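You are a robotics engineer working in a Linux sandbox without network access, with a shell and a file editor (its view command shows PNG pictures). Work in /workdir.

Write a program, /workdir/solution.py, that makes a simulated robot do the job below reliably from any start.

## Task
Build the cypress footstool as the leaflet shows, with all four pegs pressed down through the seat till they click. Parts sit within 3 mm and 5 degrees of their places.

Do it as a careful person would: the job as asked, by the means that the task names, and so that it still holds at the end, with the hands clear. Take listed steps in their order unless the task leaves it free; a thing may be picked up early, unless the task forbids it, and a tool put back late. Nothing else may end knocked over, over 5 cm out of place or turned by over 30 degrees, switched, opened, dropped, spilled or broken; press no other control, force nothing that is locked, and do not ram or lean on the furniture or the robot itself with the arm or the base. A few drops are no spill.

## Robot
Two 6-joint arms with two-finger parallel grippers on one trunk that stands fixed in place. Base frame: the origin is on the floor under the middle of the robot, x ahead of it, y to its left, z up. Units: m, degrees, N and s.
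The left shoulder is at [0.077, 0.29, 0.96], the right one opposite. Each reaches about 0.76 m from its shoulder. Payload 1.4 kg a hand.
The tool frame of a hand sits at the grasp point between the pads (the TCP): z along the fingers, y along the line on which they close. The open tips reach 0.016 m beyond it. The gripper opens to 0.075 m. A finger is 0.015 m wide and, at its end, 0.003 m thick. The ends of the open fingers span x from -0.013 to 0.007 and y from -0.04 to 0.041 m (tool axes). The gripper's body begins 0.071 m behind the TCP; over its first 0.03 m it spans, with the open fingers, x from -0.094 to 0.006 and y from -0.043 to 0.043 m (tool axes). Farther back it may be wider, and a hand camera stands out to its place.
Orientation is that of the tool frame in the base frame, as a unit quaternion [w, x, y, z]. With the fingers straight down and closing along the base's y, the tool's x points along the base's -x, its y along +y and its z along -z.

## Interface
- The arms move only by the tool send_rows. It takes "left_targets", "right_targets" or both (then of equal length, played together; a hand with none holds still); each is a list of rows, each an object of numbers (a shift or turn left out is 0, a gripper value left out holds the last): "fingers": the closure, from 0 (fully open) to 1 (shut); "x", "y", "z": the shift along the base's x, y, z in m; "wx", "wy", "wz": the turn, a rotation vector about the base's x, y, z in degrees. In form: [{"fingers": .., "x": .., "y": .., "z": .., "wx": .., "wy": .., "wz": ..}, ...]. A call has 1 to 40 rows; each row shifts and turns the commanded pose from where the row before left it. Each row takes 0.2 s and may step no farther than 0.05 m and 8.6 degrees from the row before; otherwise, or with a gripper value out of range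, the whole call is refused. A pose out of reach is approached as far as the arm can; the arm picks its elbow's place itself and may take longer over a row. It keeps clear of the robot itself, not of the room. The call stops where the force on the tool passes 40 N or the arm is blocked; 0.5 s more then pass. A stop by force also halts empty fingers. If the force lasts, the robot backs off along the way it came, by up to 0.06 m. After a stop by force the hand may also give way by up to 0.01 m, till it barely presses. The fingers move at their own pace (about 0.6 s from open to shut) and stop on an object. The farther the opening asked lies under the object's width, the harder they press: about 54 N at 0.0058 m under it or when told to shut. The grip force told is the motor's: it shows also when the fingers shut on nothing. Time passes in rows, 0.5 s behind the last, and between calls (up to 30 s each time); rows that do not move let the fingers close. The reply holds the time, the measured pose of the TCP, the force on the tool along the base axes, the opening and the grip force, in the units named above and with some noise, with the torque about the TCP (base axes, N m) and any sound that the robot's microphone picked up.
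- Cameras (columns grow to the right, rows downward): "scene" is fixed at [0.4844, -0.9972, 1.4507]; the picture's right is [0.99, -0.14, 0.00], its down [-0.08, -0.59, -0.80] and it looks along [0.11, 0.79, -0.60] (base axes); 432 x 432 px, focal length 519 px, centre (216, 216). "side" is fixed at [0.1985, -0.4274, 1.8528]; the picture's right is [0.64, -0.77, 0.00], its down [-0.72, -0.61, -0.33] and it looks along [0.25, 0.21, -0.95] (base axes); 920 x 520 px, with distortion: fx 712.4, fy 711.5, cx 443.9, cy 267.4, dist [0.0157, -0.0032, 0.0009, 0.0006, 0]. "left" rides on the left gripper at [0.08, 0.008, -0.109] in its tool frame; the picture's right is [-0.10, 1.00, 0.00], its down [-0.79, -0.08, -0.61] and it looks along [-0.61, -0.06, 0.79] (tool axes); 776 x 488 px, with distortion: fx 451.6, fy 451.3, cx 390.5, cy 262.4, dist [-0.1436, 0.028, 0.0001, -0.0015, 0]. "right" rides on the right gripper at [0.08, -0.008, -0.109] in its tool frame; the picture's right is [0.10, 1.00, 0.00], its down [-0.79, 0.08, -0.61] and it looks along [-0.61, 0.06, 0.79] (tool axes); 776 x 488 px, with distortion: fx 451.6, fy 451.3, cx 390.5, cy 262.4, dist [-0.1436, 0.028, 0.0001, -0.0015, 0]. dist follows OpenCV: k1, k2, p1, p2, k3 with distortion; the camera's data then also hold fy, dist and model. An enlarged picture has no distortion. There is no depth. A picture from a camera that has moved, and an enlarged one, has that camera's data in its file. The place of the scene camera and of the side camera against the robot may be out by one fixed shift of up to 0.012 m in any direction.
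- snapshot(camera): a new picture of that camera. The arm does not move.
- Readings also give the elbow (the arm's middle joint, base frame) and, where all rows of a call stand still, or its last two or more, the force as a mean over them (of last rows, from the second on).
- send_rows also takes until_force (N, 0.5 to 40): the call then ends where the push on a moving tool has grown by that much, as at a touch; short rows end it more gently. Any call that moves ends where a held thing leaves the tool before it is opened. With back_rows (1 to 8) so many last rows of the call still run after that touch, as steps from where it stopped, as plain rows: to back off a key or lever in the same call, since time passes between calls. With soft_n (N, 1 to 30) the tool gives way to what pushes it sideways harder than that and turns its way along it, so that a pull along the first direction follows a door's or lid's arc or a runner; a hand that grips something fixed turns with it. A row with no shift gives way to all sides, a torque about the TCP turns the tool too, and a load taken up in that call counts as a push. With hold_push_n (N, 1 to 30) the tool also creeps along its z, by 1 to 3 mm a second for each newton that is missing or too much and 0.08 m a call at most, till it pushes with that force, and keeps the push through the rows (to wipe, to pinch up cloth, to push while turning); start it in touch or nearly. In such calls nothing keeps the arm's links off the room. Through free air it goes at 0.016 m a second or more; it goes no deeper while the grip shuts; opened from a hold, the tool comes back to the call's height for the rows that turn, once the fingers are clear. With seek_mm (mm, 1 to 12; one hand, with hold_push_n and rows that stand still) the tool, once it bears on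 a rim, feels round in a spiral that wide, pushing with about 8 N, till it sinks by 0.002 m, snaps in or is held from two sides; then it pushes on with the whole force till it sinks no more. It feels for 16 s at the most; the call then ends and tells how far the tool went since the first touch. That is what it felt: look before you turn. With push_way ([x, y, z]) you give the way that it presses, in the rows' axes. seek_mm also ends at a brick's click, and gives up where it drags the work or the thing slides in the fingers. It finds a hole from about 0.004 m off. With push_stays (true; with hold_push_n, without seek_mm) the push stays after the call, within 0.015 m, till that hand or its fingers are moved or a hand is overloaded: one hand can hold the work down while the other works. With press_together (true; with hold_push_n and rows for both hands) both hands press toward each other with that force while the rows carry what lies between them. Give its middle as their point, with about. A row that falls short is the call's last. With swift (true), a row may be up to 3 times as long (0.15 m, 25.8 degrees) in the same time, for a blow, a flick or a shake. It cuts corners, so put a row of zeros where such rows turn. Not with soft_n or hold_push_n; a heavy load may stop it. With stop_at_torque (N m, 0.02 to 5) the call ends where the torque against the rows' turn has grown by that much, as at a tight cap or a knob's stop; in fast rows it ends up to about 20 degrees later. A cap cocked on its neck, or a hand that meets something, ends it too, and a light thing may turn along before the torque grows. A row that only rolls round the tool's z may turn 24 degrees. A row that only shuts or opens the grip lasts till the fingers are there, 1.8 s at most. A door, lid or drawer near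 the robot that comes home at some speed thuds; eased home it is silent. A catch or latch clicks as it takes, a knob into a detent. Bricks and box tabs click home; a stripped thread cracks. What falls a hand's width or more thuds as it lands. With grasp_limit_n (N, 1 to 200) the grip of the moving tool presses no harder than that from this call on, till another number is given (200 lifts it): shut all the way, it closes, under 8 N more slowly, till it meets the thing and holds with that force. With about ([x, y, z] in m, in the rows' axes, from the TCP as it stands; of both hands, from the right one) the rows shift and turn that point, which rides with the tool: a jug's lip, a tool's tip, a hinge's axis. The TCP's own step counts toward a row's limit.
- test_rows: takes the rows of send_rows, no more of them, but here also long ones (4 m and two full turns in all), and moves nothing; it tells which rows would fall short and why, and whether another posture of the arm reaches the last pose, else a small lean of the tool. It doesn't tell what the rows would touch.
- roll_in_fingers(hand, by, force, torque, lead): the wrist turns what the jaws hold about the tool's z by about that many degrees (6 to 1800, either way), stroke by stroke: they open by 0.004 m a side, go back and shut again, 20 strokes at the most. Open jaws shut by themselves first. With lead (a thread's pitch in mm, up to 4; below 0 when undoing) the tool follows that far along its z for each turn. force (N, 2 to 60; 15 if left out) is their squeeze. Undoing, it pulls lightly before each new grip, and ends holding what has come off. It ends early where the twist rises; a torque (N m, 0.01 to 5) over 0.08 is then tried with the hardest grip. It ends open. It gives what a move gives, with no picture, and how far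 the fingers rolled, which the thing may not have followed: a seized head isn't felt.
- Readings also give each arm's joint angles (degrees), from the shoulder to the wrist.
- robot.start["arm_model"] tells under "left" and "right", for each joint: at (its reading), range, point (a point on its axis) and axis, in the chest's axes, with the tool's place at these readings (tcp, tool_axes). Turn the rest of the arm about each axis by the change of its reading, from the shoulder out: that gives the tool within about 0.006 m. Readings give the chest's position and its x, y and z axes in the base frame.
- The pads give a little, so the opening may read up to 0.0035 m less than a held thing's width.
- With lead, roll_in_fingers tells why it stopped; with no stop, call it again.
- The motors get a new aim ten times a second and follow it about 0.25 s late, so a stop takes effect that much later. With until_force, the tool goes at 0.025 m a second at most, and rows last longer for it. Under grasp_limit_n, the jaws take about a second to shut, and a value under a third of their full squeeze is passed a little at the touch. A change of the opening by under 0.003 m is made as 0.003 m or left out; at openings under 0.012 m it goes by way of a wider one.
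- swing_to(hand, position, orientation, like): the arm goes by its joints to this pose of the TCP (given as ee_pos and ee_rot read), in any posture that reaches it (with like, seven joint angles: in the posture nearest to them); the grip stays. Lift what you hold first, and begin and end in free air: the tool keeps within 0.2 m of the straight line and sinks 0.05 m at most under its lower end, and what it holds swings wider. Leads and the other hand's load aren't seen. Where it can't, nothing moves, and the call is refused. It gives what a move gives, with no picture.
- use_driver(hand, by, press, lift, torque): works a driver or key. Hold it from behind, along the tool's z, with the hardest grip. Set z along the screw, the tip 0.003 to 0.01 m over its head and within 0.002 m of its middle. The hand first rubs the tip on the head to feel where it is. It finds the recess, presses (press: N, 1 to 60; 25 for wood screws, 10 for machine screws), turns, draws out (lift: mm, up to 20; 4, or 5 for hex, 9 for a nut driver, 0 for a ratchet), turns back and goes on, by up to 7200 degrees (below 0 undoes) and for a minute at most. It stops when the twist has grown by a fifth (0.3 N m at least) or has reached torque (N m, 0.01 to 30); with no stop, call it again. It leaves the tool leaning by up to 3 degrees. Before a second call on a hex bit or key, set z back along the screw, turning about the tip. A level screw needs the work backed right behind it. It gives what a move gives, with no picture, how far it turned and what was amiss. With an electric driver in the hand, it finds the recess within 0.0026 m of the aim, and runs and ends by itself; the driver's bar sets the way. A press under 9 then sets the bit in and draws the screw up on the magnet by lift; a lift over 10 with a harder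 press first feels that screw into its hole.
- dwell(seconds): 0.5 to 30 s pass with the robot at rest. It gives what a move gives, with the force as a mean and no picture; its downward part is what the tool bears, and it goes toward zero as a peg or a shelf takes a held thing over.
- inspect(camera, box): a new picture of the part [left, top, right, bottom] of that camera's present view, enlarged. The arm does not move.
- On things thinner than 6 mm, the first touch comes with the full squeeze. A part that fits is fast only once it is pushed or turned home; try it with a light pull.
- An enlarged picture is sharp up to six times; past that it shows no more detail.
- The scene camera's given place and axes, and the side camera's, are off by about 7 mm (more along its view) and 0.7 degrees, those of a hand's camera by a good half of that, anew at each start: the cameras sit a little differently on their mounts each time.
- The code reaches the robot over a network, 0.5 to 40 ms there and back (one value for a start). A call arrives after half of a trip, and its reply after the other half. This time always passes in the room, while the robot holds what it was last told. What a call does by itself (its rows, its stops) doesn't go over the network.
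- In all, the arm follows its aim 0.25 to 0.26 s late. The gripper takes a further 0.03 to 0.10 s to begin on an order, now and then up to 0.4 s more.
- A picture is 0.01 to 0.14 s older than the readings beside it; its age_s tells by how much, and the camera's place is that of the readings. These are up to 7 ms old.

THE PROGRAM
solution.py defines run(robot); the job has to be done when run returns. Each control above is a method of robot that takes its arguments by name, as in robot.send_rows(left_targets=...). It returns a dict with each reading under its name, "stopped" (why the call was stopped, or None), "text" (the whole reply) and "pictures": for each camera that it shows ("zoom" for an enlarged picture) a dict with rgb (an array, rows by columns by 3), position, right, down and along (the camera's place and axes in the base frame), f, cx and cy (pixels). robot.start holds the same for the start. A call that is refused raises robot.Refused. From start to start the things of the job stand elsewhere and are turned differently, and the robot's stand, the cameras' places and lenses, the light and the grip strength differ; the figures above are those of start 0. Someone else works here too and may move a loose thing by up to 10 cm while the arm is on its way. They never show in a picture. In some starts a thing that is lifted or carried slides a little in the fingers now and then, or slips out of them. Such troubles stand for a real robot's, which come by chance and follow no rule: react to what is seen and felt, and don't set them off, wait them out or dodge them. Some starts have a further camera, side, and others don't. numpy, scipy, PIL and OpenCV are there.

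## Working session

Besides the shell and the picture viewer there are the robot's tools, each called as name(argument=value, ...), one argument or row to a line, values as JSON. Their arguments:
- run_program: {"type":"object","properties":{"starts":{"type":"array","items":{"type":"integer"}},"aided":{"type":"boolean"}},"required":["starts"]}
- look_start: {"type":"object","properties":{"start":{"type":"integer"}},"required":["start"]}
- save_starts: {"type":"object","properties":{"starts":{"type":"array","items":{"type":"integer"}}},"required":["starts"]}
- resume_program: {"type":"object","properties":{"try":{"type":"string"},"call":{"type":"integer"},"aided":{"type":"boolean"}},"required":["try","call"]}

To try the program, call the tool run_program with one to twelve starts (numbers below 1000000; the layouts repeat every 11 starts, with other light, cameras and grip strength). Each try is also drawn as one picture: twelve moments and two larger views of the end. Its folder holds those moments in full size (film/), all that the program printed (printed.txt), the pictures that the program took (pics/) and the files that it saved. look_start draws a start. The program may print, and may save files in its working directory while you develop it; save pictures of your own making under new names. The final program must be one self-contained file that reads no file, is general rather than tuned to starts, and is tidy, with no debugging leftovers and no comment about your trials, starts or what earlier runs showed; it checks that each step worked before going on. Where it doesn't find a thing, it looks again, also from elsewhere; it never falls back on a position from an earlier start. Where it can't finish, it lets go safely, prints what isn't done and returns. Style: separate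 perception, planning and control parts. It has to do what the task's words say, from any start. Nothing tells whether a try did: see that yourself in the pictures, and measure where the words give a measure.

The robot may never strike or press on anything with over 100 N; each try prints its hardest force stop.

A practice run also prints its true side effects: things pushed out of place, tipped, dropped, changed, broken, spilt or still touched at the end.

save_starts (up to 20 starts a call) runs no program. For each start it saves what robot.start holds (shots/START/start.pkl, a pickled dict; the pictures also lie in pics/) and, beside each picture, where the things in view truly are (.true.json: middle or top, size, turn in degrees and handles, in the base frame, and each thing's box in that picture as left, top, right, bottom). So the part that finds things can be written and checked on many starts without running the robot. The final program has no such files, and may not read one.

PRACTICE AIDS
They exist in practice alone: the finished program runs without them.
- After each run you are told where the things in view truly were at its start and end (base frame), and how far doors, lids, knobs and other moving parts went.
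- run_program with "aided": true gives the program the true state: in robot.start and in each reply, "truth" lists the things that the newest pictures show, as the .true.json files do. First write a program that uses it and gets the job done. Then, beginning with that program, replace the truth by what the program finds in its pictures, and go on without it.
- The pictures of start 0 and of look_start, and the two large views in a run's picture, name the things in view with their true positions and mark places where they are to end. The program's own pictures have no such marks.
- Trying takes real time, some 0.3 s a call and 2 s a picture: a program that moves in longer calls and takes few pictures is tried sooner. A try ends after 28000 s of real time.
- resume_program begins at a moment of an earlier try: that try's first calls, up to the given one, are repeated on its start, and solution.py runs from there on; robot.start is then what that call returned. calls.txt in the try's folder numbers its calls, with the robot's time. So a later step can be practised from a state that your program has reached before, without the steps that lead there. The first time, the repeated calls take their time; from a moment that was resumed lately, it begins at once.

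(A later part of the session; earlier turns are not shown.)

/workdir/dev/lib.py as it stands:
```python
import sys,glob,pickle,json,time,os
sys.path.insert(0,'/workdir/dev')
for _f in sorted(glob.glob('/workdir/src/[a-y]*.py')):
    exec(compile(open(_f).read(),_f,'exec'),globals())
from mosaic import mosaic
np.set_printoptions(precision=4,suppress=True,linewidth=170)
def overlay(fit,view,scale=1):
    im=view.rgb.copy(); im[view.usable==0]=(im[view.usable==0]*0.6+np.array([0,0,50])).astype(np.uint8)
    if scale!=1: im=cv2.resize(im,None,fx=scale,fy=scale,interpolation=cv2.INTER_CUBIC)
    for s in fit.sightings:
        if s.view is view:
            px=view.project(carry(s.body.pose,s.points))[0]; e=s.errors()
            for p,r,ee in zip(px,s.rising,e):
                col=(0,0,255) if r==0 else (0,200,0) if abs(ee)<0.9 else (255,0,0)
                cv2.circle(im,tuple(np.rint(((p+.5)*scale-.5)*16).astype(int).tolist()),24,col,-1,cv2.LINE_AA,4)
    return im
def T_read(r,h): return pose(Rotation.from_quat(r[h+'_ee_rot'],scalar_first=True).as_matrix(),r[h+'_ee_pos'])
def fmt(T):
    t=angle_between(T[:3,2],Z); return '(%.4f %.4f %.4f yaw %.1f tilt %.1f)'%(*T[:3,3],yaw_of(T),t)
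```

run_program(
  starts=[56,57,58,59,60,61,62,63,64,65,66,67],
)

```text
start 56: the program ran to its end; ended at 619 s after 470 calls; force stops 0; side effects: none; picture: runs/021_start56/film.png
truly, at the start (base frame, m): footstool leg middle [0.555, 0.005, 0.806], turned -65.0 degrees; footstool leg middle [0.406, -0.234, 0.806], turned -65.0 degrees; footstool rail middle [0.429, -0.13, 0.762], turned -15.0 degrees; footstool seat middle [0.592, 0.203, 0.751], turned -142.0 degrees; cherry peg middle [0.315, 0.118, 0.746], turned -3.0 degrees; cherry peg middle [0.403, -0.021, 0.746], turned -53.0 degrees; cherry peg middle [0.343, -0.011, 0.746], turned 114.0 degrees; cherry peg middle [0.411, 0.032, 0.746], turned 50.0 degrees
truly, at the end (base frame, m): footstool leg middle [0.413, -0.047, 0.806], turned -91.0 degrees; footstool leg middle [0.412, -0.216, 0.806], turned -91.0 degrees; footstool rail middle [0.412, -0.131, 0.845], turned 89.0 degrees; footstool seat middle [0.412, -0.131, 0.879], turned 90.0 degrees; cherry peg middle [0.458, -0.216, 0.871], turned -91.0 degrees; cherry peg middle [0.367, -0.046, 0.871], turned 135.0 degrees; cherry peg middle [0.459, -0.047, 0.871], turned 60.0 degrees; cherry peg middle [0.366, -0.216, 0.871], turned -58.0 degrees
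The stool is built, and all four pegs have clicked home.
calls 470 clock 618.6

start 57: the program ran to its end; ended at 654 s after 506 calls; force stops 0; side effects: none; picture: runs/021_start57/film.png
truly, at the start (base frame, m): footstool leg middle [0.593, 0.04, 0.806], turned -109.0 degrees; footstool leg middle [0.504, -0.146, 0.806], turned -62.0 degrees; footstool rail middle [0.586, -0.267, 0.762], turned -155.0 degrees; footstool seat middle [0.556, 0.342, 0.751], turned -45.0 degrees; cherry peg middle [0.538, 0.145, 0.746], turned 24.0 degrees; cherry peg middle [0.394, -0.002, 0.746], turned -38.0 degrees; cherry peg middle [0.453, -0.008, 0.746], turned -53.0 degrees; cherry peg middle [0.396, -0.159, 0.746], turned -46.0 degrees
truly, at the end (base frame, m): footstool leg middle [0.493, 0.065, 0.806], turned -91.0 degrees; footstool leg middle [0.49, -0.104, 0.806], turned -91.0 degrees; footstool rail middle [0.491, -0.02, 0.845], turned -91.0 degrees; footstool seat middle [0.491, -0.02, 0.879], turned -91.0 degrees; cherry peg middle [0.539, 0.064, 0.871], turned 76.0 degrees; cherry peg middle [0.447, 0.066, 0.871], turned 74.0 degrees; cherry peg middle [0.444, -0.104, 0.871], turned -75.0 degrees; cherry peg middle [0.536, -0.105, 0.871], turned -77.0 degrees
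Looking again: the right arm finds no free way.
The stool is built, and all four pegs have clicked home.
calls 506 clock 654.0

start 58: the program ran to its end; ended at 552 s after 396 calls; force stops 0; side effects: none; picture: runs/021_start58/film.png
truly, at the start (base frame, m): footstool leg middle [0.561, -0.024, 0.806], turned -87.0 degrees; footstool leg middle [0.398, -0.339, 0.806], turned -77.0 degrees; footstool rail middle [0.583, -0.178, 0.762], turned -25.0 degrees; footstool seat middle [0.493, 0.227, 0.751], turned 109.0 degrees; cherry peg middle [0.464, 0.042, 0.746], turned -87.0 degrees; cherry peg middle [0.387, 0.012, 0.746], turned -161.0 degrees; cherry peg middle [0.36, -0.098, 0.746], turned -13.0 degrees; cherry peg middle [0.327, 0.204, 0.746], turned -13.0 degrees
truly, at the end (base frame, m): footstool leg middle [0.464, -0.234, 0.806], turned -74.0 degrees; footstool leg middle [0.418, -0.071, 0.806], turned -74.0 degrees; footstool rail middle [0.441, -0.153, 0.845], turned 106.0 degrees; footstool seat middle [0.441, -0.153, 0.879], turned 106.0 degrees; cherry peg middle [0.42, -0.246, 0.871], turned -105.0 degrees; cherry peg middle [0.462, -0.058, 0.871], turned 96.0 degrees; cherry peg middle [0.509, -0.221, 0.871], turned -88.0 degrees; cherry peg middle [0.374, -0.083, 0.871], turned 151.0 degrees
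The stool is built, and all four pegs have clicked home.
calls 396 clock 552.5

start 59: the program ran to its end; ended at 637 s after 467 calls; force stops 0; side effects: none; picture: runs/021_start59/film.png
truly, at the start (base frame, m): footstool leg middle [0.609, -0.03, 0.806], turned -61.0 degrees; footstool leg middle [0.461, -0.398, 0.806], turned -93.0 degrees; footstool rail middle [0.486, -0.144, 0.762], turned -160.0 degrees; footstool seat middle [0.693, 0.19, 0.751], turned -112.0 degrees; cherry peg middle [0.478, 0.222, 0.746], turned 13.0 degrees; cherry peg middle [0.524, 0.11, 0.746], turned 15.0 degrees; cherry peg middle [0.477, -0.048, 0.746], turned -76.0 degrees; cherry peg middle [0.655, -0.192, 0.746], turned 56.0 degrees
truly, at the end (base frame, m): footstool leg middle [0.441, -0.09, 0.806], turned -60.0 degrees; footstool leg middle [0.528, -0.236, 0.806], turned -59.0 degrees; footstool rail middle [0.484, -0.163, 0.845], turned -59.0 degrees; footstool seat middle [0.484, -0.163, 0.879], turned 121.0 degrees; cherry peg middle [0.401, -0.114, 0.871], turned -150.0 degrees; cherry peg middle [0.568, -0.212, 0.871], turned -62.0 degrees; cherry peg middle [0.488, -0.259, 0.871], turned -134.0 degrees; cherry peg middle [0.481, -0.067, 0.871], turned 75.0 degrees
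The stool is built, and all four pegs have clicked home.
calls 467 clock 636.8

start 60: the program ran to its end; ended at 546 s after 379 calls; force stops 1, the hardest at 46 N; side effects: bs seat is still touched; picture: runs/021_start60/film.png
truly, at the start (base frame, m): footstool leg middle [0.559, 0.034, 0.806], turned -87.0 degrees; footstool leg middle [0.402, -0.251, 0.806], turned -67.0 degrees; footstool rail middle [0.606, -0.114, 0.762], turned 143.0 degrees; footstool seat middle [0.564, 0.271, 0.751], turned 81.0 degrees; cherry peg middle [0.471, 0.086, 0.746], turned -57.0 degrees; cherry peg middle [0.357, 0.032, 0.746], turned 174.0 degrees; cherry peg middle [0.382, 0.084, 0.746], turned -62.0 degrees; cherry peg middle [0.413, 0.304, 0.746], turned 171.0 degrees
truly, at the end (base frame, m): footstool leg middle [0.382, -0.046, 0.806], turned -75.0 degrees; footstool leg middle [0.426, -0.209, 0.806], turned -75.0 degrees; footstool rail middle [0.404, -0.128, 0.845], turned -75.0 degrees; footstool seat middle [0.563, 0.271, 0.751], turned 81.0 degrees; cherry peg middle [0.471, 0.086, 0.746], turned -57.0 degrees; cherry peg middle [0.435, 0.209, 0.746], turned 9.0 degrees; cherry peg middle [0.382, 0.084, 0.746], turned -62.0 degrees; cherry peg middle [0.413, 0.304, 0.746], turned 171.0 degrees
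Looking again: the rail is not where it was expected.
Looking again: the left arm was stopped: stopped in row 3 (left hand): the force on the tool changed by as much as was asked; the commanded pose now lies on the row's line, as far along as the tool got.
Looking again: the left arm was stopped: stopped in row 3 (left hand): the force on the tool changed by as much as was asked; the commanded pose now lies on the row's line, as far along as the tool got.
Looking again: the left arm was stopped: stopped in row 3 (left hand): the force on the tool changed by as much as was asked; the commanded pose now lies on the row's line, as far along as the tool got.
Looking again: the left arm was stopped: stopped in row 3 (left hand): the force on the tool changed by as much as was asked; the commanded pose now lies on the row's line, as far along as the tool got.
Looking again: the left arm was stopped: stopped in row 2 (left hand): the force on the tool changed by as much as was asked; the commanded pose now lies on the row's line, as far along as the tool got.
Looking again: the left arm was stopped: stopped in row 3 (left hand): the force on the tool changed by as much as was asked; the commanded pose now lies on the row's line, as far along as the tool got.
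Looking again: the left arm was stopped: stopped in row 3 (left hand): the force on the tool changed by as much as was asked; the commanded pose now lies on the row's line, as far along as the tool got.
Looking again: the left arm was stopped: stopped in row 2 (left hand): the force on the tool passed its limit at 46 N (the readings are from after the stop); the commanded pose is now the measured one.
Looking again: the left arm was stopped: stopped in row 3 (left hand): the force on the tool changed by as much as was asked; the commanded pose now lies on the row's line, as far along as the tool got.
Looking again: the left arm was stopped: stopped in row 2 (left hand): the force on the tool changed by as much as was asked; the commanded pose now lies on the row's line, as far along as the tool got.
Looking again: the left arm was stopped: stopped in row 3 (left hand): the force on the tool changed by as much as was asked; the commanded pose now lies on the row's line, as far along as the tool got.
calls 379 clock 546.3

start 61: the program ran to its end; ended at 708 s after 560 calls; force stops 1, the hardest at 41 N; side effects: none; picture: runs/021_start61/film.png
truly, at the start (base frame, m): footstool leg middle [0.576, 0.153, 0.806], turned -79.0 degrees; footstool leg middle [0.576, -0.06, 0.806], turned -80.0 degrees; footstool rail middle [0.491, -0.221, 0.762], turned -167.0 degrees; footstool seat middle [0.619, 0.396, 0.751], turned 137.0 degrees; cherry peg middle [0.437, 0.272, 0.746], turned 163.0 degrees; cherry peg middle [0.356, 0.081, 0.746], turned 122.0 degrees; cherry peg middle [0.435, 0.494, 0.746], turned 144.0 degrees; cherry peg middle [0.421, 0.375, 0.746], turned -106.0 degrees
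truly, at the end (base frame, m): footstool leg middle [0.475, 0.103, 0.806], turned -106.0 degrees; footstool leg middle [0.429, -0.06, 0.806], turned -106.0 degrees; footstool rail middle [0.452, 0.021, 0.845], turned -106.0 degrees; footstool seat middle [0.452, 0.021, 0.879], turned 74.0 degrees; cherry peg middle [0.385, -0.048, 0.871], turned -125.0 degrees; cherry peg middle [0.52, 0.091, 0.871], turned 131.0 degrees; cherry peg middle [0.431, 0.115, 0.871], turned 57.0 degrees; cherry peg middle [0.473, -0.073, 0.871], turned -111.0 degrees
Looking again: a peg did not click.
Looking again: a peg did not click.
Looking again: a peg did not click.
Looking again: a peg did not click.
Looking again: a peg did not click.
The stool is built, and all four pegs have clicked home.
calls 560 clock 708.1

start 62: the program ran to its end; ended at 855 s after 639 calls; force stops 0; side effects: none; picture: runs/021_start62/film.png
truly, at the start (base frame, m): footstool leg middle [0.54, 0.049, 0.806], turned -119.0 degrees; footstool leg middle [0.469, -0.248, 0.806], turned -91.0 degrees; footstool rail middle [0.505, -0.387, 0.762], turned -17.0 degrees; footstool seat middle [0.613, 0.226, 0.751], turned -178.0 degrees; cherry peg middle [0.315, 0.247, 0.746], turned -144.0 degrees; cherry peg middle [0.386, 0.105, 0.746], turned -38.0 degrees; cherry peg middle [0.509, -0.079, 0.746], turned 160.0 degrees; cherry peg middle [0.393, -0.02, 0.746], turned 146.0 degrees
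truly, at the end (base frame, m): footstool leg middle [0.396, -0.102, 0.806], turned -75.0 degrees; footstool leg middle [0.441, -0.267, 0.806], turned -75.0 degrees; footstool rail middle [0.418, -0.184, 0.845], turned 105.0 degrees; footstool seat middle [0.419, -0.184, 0.879], turned 105.0 degrees; cherry peg middle [0.44, -0.09, 0.871], turned 90.0 degrees; cherry peg middle [0.396, -0.278, 0.871], turned -90.0 degrees; cherry peg middle [0.485, -0.255, 0.871], turned -58.0 degrees; cherry peg middle [0.352, -0.114, 0.871], turned 1.0 degrees
Looking again: the seat does not go in.
The stool is built, and all four pegs have clicked home.
calls 639 clock 854.6

start 63: the program ran to its end; ended at 637 s after 459 calls; force stops 0; side effects: none; picture: runs/021_start63/film.png
truly, at the start (base frame, m): footstool leg middle [0.522, 0.123, 0.806], turned -91.0 degrees; footstool leg middle [0.496, -0.175, 0.806], turned -105.0 degrees; footstool rail middle [0.574, 0.019, 0.762], turned -168.0 degrees; footstool seat middle [0.663, 0.288, 0.751], turned -157.0 degrees; cherry peg middle [0.476, 0.226, 0.746], turned -14.0 degrees; cherry peg middle [0.318, 0.235, 0.746], turned -35.0 degrees; cherry peg middle [0.401, 0.047, 0.746], turned -136.0 degrees; cherry peg middle [0.35, 0.159, 0.746], turned -145.0 degrees
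truly, at the end (base frame, m): footstool leg middle [0.514, 0.102, 0.806], turned -90.0 degrees; footstool leg middle [0.514, -0.068, 0.806], turned -90.0 degrees; footstool rail middle [0.514, 0.017, 0.845], turned 90.0 degrees; footstool seat middle [0.514, 0.017, 0.879], turned 90.0 degrees; cherry peg middle [0.468, -0.068, 0.871], turned 96.0 degrees; cherry peg middle [0.56, -0.068, 0.871], turned -75.0 degrees; cherry peg middle [0.468, 0.102, 0.871], turned -134.0 degrees
Looking again: the seat slipped out of the fingers.
Looking again: the fingers did not shut on the peg.
Looking again: the peg slipped out of the fingers.
The stool is built, and all four pegs have clicked home.
calls 459 clock 637.2

start 64: the program ran to its end; ended at 563 s after 410 calls; force stops 0; side effects: none; picture: runs/021_start64/film.png
truly, at the start (base frame, m): footstool leg middle [0.536, 0.069, 0.806], turned -85.0 degrees; footstool leg middle [0.39, -0.169, 0.806], turned -70.0 degrees; footstool rail middle [0.562, -0.226, 0.762], turned -68.0 degrees; footstool seat middle [0.662, 0.282, 0.751], turned -37.0 degrees; cherry peg middle [0.323, 0.106, 0.746], turned -146.0 degrees; cherry peg middle [0.425, 0.284, 0.746], turned -6.0 degrees; cherry peg middle [0.404, 0.034, 0.746], turned -62.0 degrees; cherry peg middle [0.392, -0.056, 0.746], turned -132.0 degrees
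truly, at the end (base frame, m): footstool leg middle [0.394, -0.099, 0.806], turned -75.0 degrees; footstool leg middle [0.438, -0.263, 0.806], turned -75.0 degrees; footstool rail middle [0.416, -0.181, 0.845], turned 105.0 degrees; footstool seat middle [0.416, -0.181, 0.879], turned -75.0 degrees; cherry peg middle [0.439, -0.087, 0.871], turned 61.0 degrees; cherry peg middle [0.35, -0.111, 0.871], turned 40.0 degrees; cherry peg middle [0.483, -0.251, 0.871], turned -97.0 degrees; cherry peg middle [0.394, -0.275, 0.871], turned -103.0 degrees
The stool is built, and all four pegs have clicked home.
calls 410 clock 563.4

start 65: the program ran to its end; ended at 553 s after 383 calls; force stops 0; side effects: none; picture: runs/021_start65/film.png
truly, at the start (base frame, m): footstool leg middle [0.521, 0.057, 0.806], turned -98.0 degrees; footstool leg middle [0.422, -0.21, 0.806], turned -88.0 degrees; footstool rail middle [0.588, -0.306, 0.762], turned 120.0 degrees; footstool seat middle [0.606, 0.213, 0.751], turned 170.0 degrees; cherry peg middle [0.388, 0.178, 0.746], turned 103.0 degrees; cherry peg middle [0.403, 0.287, 0.746], turned -136.0 degrees; cherry peg middle [0.312, 0.377, 0.746], turned 170.0 degrees; cherry peg middle [0.406, 0.007, 0.746], turned 15.0 degrees
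truly, at the end (base frame, m): footstool leg middle [0.448, -0.28, 0.806], turned -75.0 degrees; footstool leg middle [0.403, -0.116, 0.806], turned -74.0 degrees; footstool rail middle [0.425, -0.198, 0.845], turned -75.0 degrees; footstool seat middle [0.425, -0.198, 0.879], turned 105.0 degrees; cherry peg middle [0.403, -0.292, 0.871], turned -127.0 degrees; cherry peg middle [0.358, -0.128, 0.871], turned 76.0 degrees; cherry peg middle [0.447, -0.104, 0.871], turned -180.0 degrees; cherry peg middle [0.492, -0.267, 0.871], turned -123.0 degrees
Looking again: the peg slipped out of the fingers.
The stool is built, and all four pegs have clicked home.
calls 383 clock 553.3

start 66: the program ran to its end; ended at 1006 s after 780 calls; force stops 0; side effects: none; picture: runs/021_start66/film.png
truly, at the start (base frame, m): footstool leg middle [0.507, -0.158, 0.806], turned -99.0 degrees; footstool leg middle [0.439, -0.446, 0.806], turned -51.0 degrees; footstool rail middle [0.505, -0.261, 0.762], turned -29.0 degrees; footstool seat middle [0.512, 0.029, 0.751], turned 97.0 degrees; cherry peg middle [0.489, 0.239, 0.746], turned -110.0 degrees; cherry peg middle [0.348, -0.292, 0.746], turned 176.0 degrees; cherry peg middle [0.38, 0.189, 0.746], turned -16.0 degrees; cherry peg middle [0.313, -0.385, 0.746], turned -15.0 degrees
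truly, at the end (base frame, m): footstool leg middle [0.508, -0.419, 0.806], turned -95.0 degrees; footstool leg middle [0.516, -0.249, 0.806], turned -95.0 degrees; footstool rail middle [0.512, -0.334, 0.845], turned 87.0 degrees; footstool seat middle [0.517, -0.334, 0.879], turned -96.0 degrees; cherry peg middle [0.489, 0.239, 0.746], turned -110.0 degrees; cherry peg middle [0.57, -0.255, 0.892], turned 99.0 degrees; cherry peg middle [0.554, -0.423, 0.871], turned -20.0 degrees; cypress footstool leaflet middle [0.833, -0.4, 0.873], turned -75.0 degrees
Looking again: the peg is not where it was expected.
Looking again: a peg did not click.
Looking again: a peg did not click.
Looking again: a peg did not click.
Looking again: a peg did not click.
Looking again: a peg did not click.
Looking again: a peg did not click.
Looking again: a peg did not click.
Looking again: a peg did not click.
Looking again: a peg did not click.
Looking again: a peg did not click.
Looking again: a peg did not click.
calls 780 clock 1005.5

start 67: the program ran to its end; ended at 615 s after 429 calls; force stops 0; side effects: none; picture: runs/021_start67/film.png
truly, at the start (base frame, m): footstool leg middle [0.556, 0.004, 0.806], turned -65.0 degrees; footstool leg middle [0.406, -0.234, 0.806], turned -65.0 degrees; footstool rail middle [0.429, -0.13, 0.762], turned -15.0 degrees; footstool seat middle [0.592, 0.202, 0.751], turned -142.0 degrees; cherry peg middle [0.315, 0.118, 0.746], turned -3.0 degrees; cherry peg middle [0.403, -0.021, 0.746], turned -53.0 degrees; cherry peg middle [0.343, -0.011, 0.746], turned 114.0 degrees; cherry peg middle [0.411, 0.031, 0.746], turned 50.0 degrees
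truly, at the end (base frame, m): footstool leg middle [0.434, -0.21, 0.806], turned -90.0 degrees; footstool leg middle [0.433, -0.041, 0.806], turned -90.0 degrees; footstool rail middle [0.433, -0.125, 0.845], turned 90.0 degrees; footstool seat middle [0.433, -0.125, 0.879], turned 90.0 degrees; cherry peg middle [0.48, -0.21, 0.871], turned -105.0 degrees; cherry peg middle [0.387, -0.041, 0.871], turned 134.0 degrees; cherry peg middle [0.388, -0.21, 0.871], turned 134.0 degrees; cherry peg middle [0.479, -0.041, 0.871], turned 60.0 degrees
The stool is built, and all four pegs have clicked home.
calls 429 clock 615.0
```

```bash
cd /workdir; cat dev/log.sh; grep -n "TROUBLE" runs/021_start60/log.txt | cut -c1-60; awk '/TROUBLE at/{n++} n>=0' runs/021_start60/log.txt | awk '/^take left seat/{c++} c>=1 && c<=2' | cut -c1-190 | head -70
```

```text
#!/bin/bash
# dev/log.sh RUNDIR [from-pattern]
grep -v "^  File\|^    [a-z~^]\|^          " /workdir/runs/$1/log.txt | sed "s/the commanded pose.*//; s/\['stopped in row.*//; s/np.float64//g; s/'until_force'/uf/; s/stops so far.*//" | cut -c1-${W:-230}
23:!! TROUBLE at 14 the rail is not where it was expected < 
240:!! TROUBLE at 220 the left arm was stopped: stopped in r
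262:!! TROUBLE at 236 the left arm was stopped: stopped in r
281:!! TROUBLE at 249 the left arm was stopped: stopped in r
301:!! TROUBLE at 263 the left arm was stopped: stopped in r
323:!! TROUBLE at 279 the left arm was stopped: stopped in r
345:!! TROUBLE at 295 the left arm was stopped: stopped in r
364:!! TROUBLE at 308 the left arm was stopped: stopped in r
386:!! TROUBLE at 324 the left arm was stopped: stopped in r
405:!! TROUBLE at 337 the left arm was stopped: stopped in r
424:!! TROUBLE at 350 the left arm was stopped: stopped in r
443:!! TROUBLE at 363 the left arm was stopped: stopped in r
465:!! TROUBLE at 379 the left arm was stopped: stopped in r
take left seat [558.6 273.0 740.0] y81.6 t0.0  
   213 299s l n13 cmd[331.4 -16.8 -254.7] 71.2d got[328.8 -16.6 -254.0] F[1 -1 0] w54.7 g0    
 look 215 lr 0.9s S 0.97/396 d[-0.4 0.2 -0.1] 0.0 p 0.67/27 tool l[22.8 -7.6 28.4] 6.3 s[3 5 5]
   216 302s l n3 cmd[-22.2 14.3 -24.8] 5.9d got[-13.4 10.7 -19.2] F[-0 -4 10] w54.3 g0 {'until_force': 20.0}   
   217 303s l n1 cmd[-3.4 1.7 -1.7] 1.1d got[-0.6 1.0 -0.3] F[-1 -5 12] w54.7 g0    
   218 304s l n1 cmd[-2.7 1.0 -1.2] 0.8d got[0.2 1.6 0.2] F[1 -5 13] w54.7 g0    
   219 305s l n1 cmd[-2.5 -0.1 -1.0] 0.5d got[-0.3 0.0 -0.3] F[1 -3 13] w54.7 g0    
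   220 307s l n3 cmd[-4.6 8.0 -36.2] 0.9d got[2.2 3.4 -0.2] F[-1 -3 11] w54.3 g0 {'until_force': 20.0} STOP in row 3 (left hand): touch  ['stopped in row 3 (left hand)']
!! TROUBLE at 220 the left arm was stopped: stopped in row 3 (left hand): the force on the tool changed by as much as was asked; the commanded pose now lies on the row's line, as far along a
== step at call 220 307s 18:28:43
withdraw left 
   221 309s l n9 cmd[-55.8 1.2 121.7] 0.2d got[-61.2 3.0 110.7] F[3 -1 -0] w54.7 g0    
withdraw right 
survey 
park left   
   222 312s l n13 cmd[-265.7 7.1 98.2] 82.6d got[-265.5 5.7 98.9] F[0 -0 -0] w74.5 g0    
park right   
   223 314s r n6 cmd[20.1 -81.1 -0.8] 27.8d got[19.2 -81.5 -1.3] F[-0 -0 -1] w74.9 g0    
 look 227 iclr 2.2s S 0.98/419 B 0.94/288 R 0.84/127 P 1.00/48 P 1.00/47 P 0.97/45 P 0.99/50 tool l[-2.0 -1.1 0.3] 0.2 s[3 2 3] r[-0.1 1.5 0.5] 0.4 s[3 2 3]
= site [399.0 -126.0 740.0] y105.3 t0.0 built 3 leg[0.3 -0.1 0.0] y-0.3 t0.0 leg[-0.3 0.1 0.0] y-0.0 t0.0 rail[-0.1 0.1 1.1] y0.1 t0.4   
park right    
   228 320s r n6 cmd[-18.5 80.0 0.2] 28.2d got[-16.7 78.6 0.8] F[-0 1 0] w74.9 g0    
take left seat [558.4 274.2 740.0] y81.5 t0.0  
   229 323s l n12 cmd[335.4 -26.1 -193.6] 77.6d got[331.8 -27.1 -195.0] F[1 0 0] w54.7 g0    
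 look 231 lr 1.0s S 0.96/407 d[-0.3 0.1 -0.0] 0.1 tool l[21.1 -2.6 24.4] 5.6 s[3 5 5] r[0.2 0.2 -1.2] 0.4 s[2 2 3]
   232 326s l n3 cmd[-20.5 1.9 -22.6] 4.5d got[-11.9 2.6 -15.1] F[-2 -0 7] w54.7 g0 {'until_force': 20.0}   
   233 327s l n1 cmd[-3.4 -0.7 -3.0] 1.1d got[-0.2 0.5 -0.5] F[-1 -0 11] w54.7 g0    
   234 328s l n1 cmd[-3.2 -1.0 -2.6] 1.0d got[0.4 -0.2 -0.1] F[1 -1 14] w54.7 g0    
   235 328s l n1 cmd[-2.8 -0.9 -2.0] 0.7d got[-0.7 0.3 -0.5] F[-2 -1 16] w54.7 g0    
   236 330s l n3 cmd[-5.6 -1.6 -37.1] 1.2d got[1.2 1.2 0.5] F[-2 -3 12] w54.3 g0 {'until_force': 20.0} STOP in row 3 (left hand): touch  ['stopped in row 3 (left hand)']
!! TROUBLE at 236 the left arm was stopped: stopped in row 3 (left hand): the force on the tool changed by as much as was asked; the commanded pose now lies on the row's line, as far along a
== step at call 236 330s 18:29:27
withdraw left 
   237 333s l n9 cmd[-55.0 2.5 121.8] 0.1d got[-60.1 3.6 109.3] F[1 -0 -2] w54.7 g0    
withdraw right 
survey 
park left   
   238 336s l n12 cmd[-261.7 20.0 100.1] 78.7d got[-261.9 18.1 103.0] F[2 0 1] w74.5 g0    
park right   
   239 337s r n6 cmd[17.1 -79.1 0.4] 28.1d got[15.6 -78.0 -0.5] F[-0 1 -0] w74.9 g0    
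 look 243 iclr 2.3s S 0.97/417 B 0.95/286 R 0.82/133 P 1.00/48 P 1.00/47 P 1.00/45 P 0.98/50 tool l[-3.1 -1.4 -0.8] 0.6 s[3 2 3] r[-0.1 0.8 0.8] 0.4 s[3 2 3]
= site [399.0 -125.8 740.0] y105.3 t0.0 built 3 leg[0.3 -0.1 -0.0] y-0.3 t0.0 leg[-0.3 0.1 0.0] y-0.0 t0.0 rail[-0.0 -0.0 1.1] y0.0 t0.5   
park right    
   244 343s r n6 cmd[-17.6 79.6 -0.1] 28.7d got[-15.8 78.4 -0.1] F[1 -1 0] w74.9 g0    
```

View /workdir/runs/021_start60/film.png

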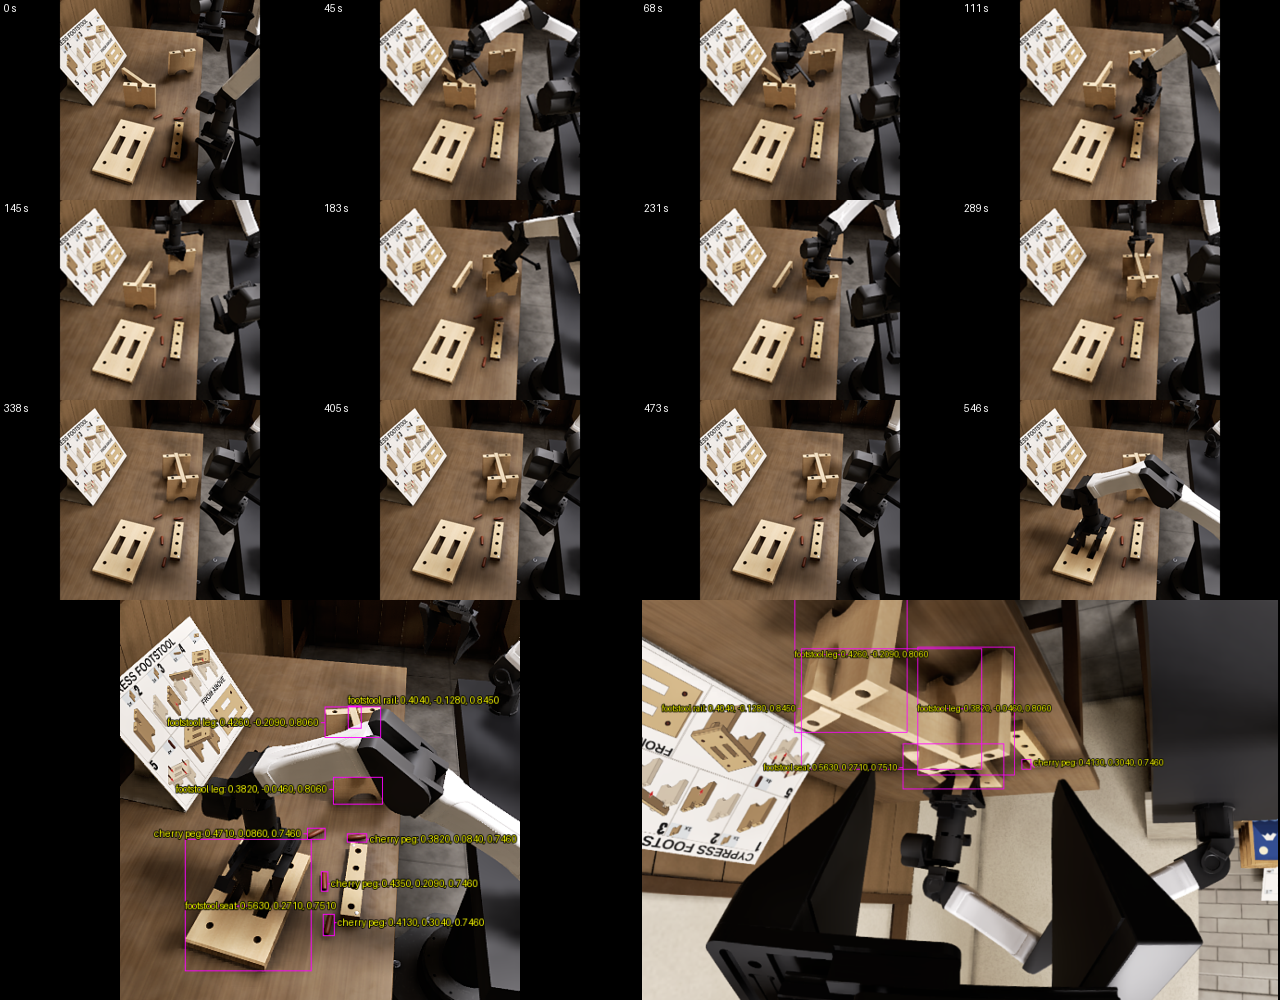

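```bash
cd /workdir/dev; SAY=1 W=776 C=2 python off.py 21:60 215 231; awk '/^take left seat/{exit} {print}' ../runs/021_start60/log.txt | grep " look" | grep "l\[" | cut -c1-200 | tail -22
```

```text
 look 215 lr 0.7s S 0.97/396 d[-0.4 0.2 -0.1] 0.0 p 0.67/27 tool l[22.8 -7.6 28.4] 6.3 s[3 5 5]
 look 231 lr 0.7s S 0.96/407 d[-0.3 0.1 -0.0] 0.1 tool l[21.1 -2.6 24.4] 5.6 s[3 5 5] r[0.2 0.2 -1.2] 0.4 s[2 2 3]
 look 7 iclr 3.7s S 0.93/515 L 0.66/287! L 0.78/165 B 0.85/337 R 0.91/167 tool l[-9.9 2.2 9.4] 7.5 s[16 13 14] r[-10.4 -0.1 2.8] 4.1 s[16 13 14]
 look 11 rl 1.0s l 0.62/96 R 0.89/156 d[10.6 -15.8 0.1] 0.3 tool l[5.4 -1.8 -0.1] 1.7 s[3 3 3] r[-4.6 4.8 -7.5] 0.7 s[7 11 11]
 look 21 iclr 2.9s S 0.98/539 L 0.94/259 L 0.91/213 B 0.98/324 R 0.47/166 P 0.97/55 P 0.97/54 P 0.96/55 P 0.92/65 tool l[-6.9 9.4 -4.9] 0.4 s[3 3 3] r[0.1 0.9 0.2] 0.3 s[3 3 4]
 look 25 rl 1.3s l 0.62/151 R 0.64/172 d[-7.4 4.2 -0.1] 0.2 tool l[-5.0 -1.2 -5.1] 1.3 s[3 2 3] r[-1.5 4.2 -1.2] 0.7 s[4 6 7]
 look 45 l 0.6s l 0.00/6 p 0.00/15 P 0.95/39 d[7.2 1.5 -0.0] 1.7 tool l[-9.5 -3.5 -1.9] 1.7 s[6 5 6]
 look 49 l 0.6s b 0.00/12 p 0.57/40 P 0.93/40 d[-1.5 0.1 0.0] 0.0 p 0.00/8 tool l[-1.2 2.4 -1.2] 0.2 s[3 3 3]
 look 59 l 0.6s P* 1.00/13 d[-4.5 -4.0 -4.3] 2.1 tool l[-3.9 -7.0 -2.6] 1.0 s[4 4 4]
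 look 65 l 0.5s P 0.97/39 d[-0.4 1.1 -0.0] 0.6 tool l[-0.1 -1.2 -0.8] 0.3 s[3 3 3]
 look 68 il 0.9s S 1.00/283 L 0.87/134 L 0.93/136 B 0.99/72 R 0.98/111 P 0.97/34 P 1.00/12 P 0.98/36 P 1.00/12 tool l[-1.8 3.2 1.7] 0.5 s[3 3 3]
 look 71 rl 0.9s L 0.83/331 d[0.6 -0.5 0.0] 0.1 p 0.67/22 tool l[0.0 0.7 0.5] 0.1 s[1 0 1] r[0.9 1.8 0.3] 0.2 s[4 4 4]
 look 93 lr 0.7s L 0.80/375 tool l[-5.8 -9.2 -0.4] 0.8 s[4 5 6] r[-0.2 -0.6 0.1] 0.1 s[1 1 0]
 look 97 l 0.4s L 0.82/70 d[0.8 -0.4 0.1] 0.0 tool l[-1.7 -0.5 -0.7] 0.3 s[3 4 5]
 look 106 lrc 1.4s L* 0.88/370 d[-1.9 -2.1 -1.0] 0.3 L 0.94/451 d[-0.2 -0.2 0.1] 0.1 tool l[-2.4 -2.3 -1.3] 0.4 s[4 4 5]
 look 129 lrc 1.0s L 0.93/591 L 0.90/577 d[0.8 -0.8 0.0] 0.3 tool l[-0.7 -1.3 -0.8] 0.2 s[3 3 4]
 look 132 il 1.0s S 1.00/237 L 0.88/105 L 0.89/148 B 0.97/101 R 0.97/132 P 0.96/35 P 1.00/18 P 0.96/38 P 1.00/12 tool l[0.7 2.5 1.9] 0.3 s[3 3 3]
 look 172 il 1.0s S 0.98/248 L 0.88/121 B 0.99/65 R 0.99/80 P 0.99/37 P 1.00/12 P 0.97/35 P 1.00/12 L 0.83/25 tool l[0.6 0.9 1.2] 0.4 s[2 2 3]
 look 175 rl 0.8s R 0.96/248 d[0.2 0.5 -0.0] 0.1 tool l[-0.6 0.2 1.1] 0.1 s[1 0 1] r[1.5 0.5 -0.8] 0.2 s[4 5 5]
```

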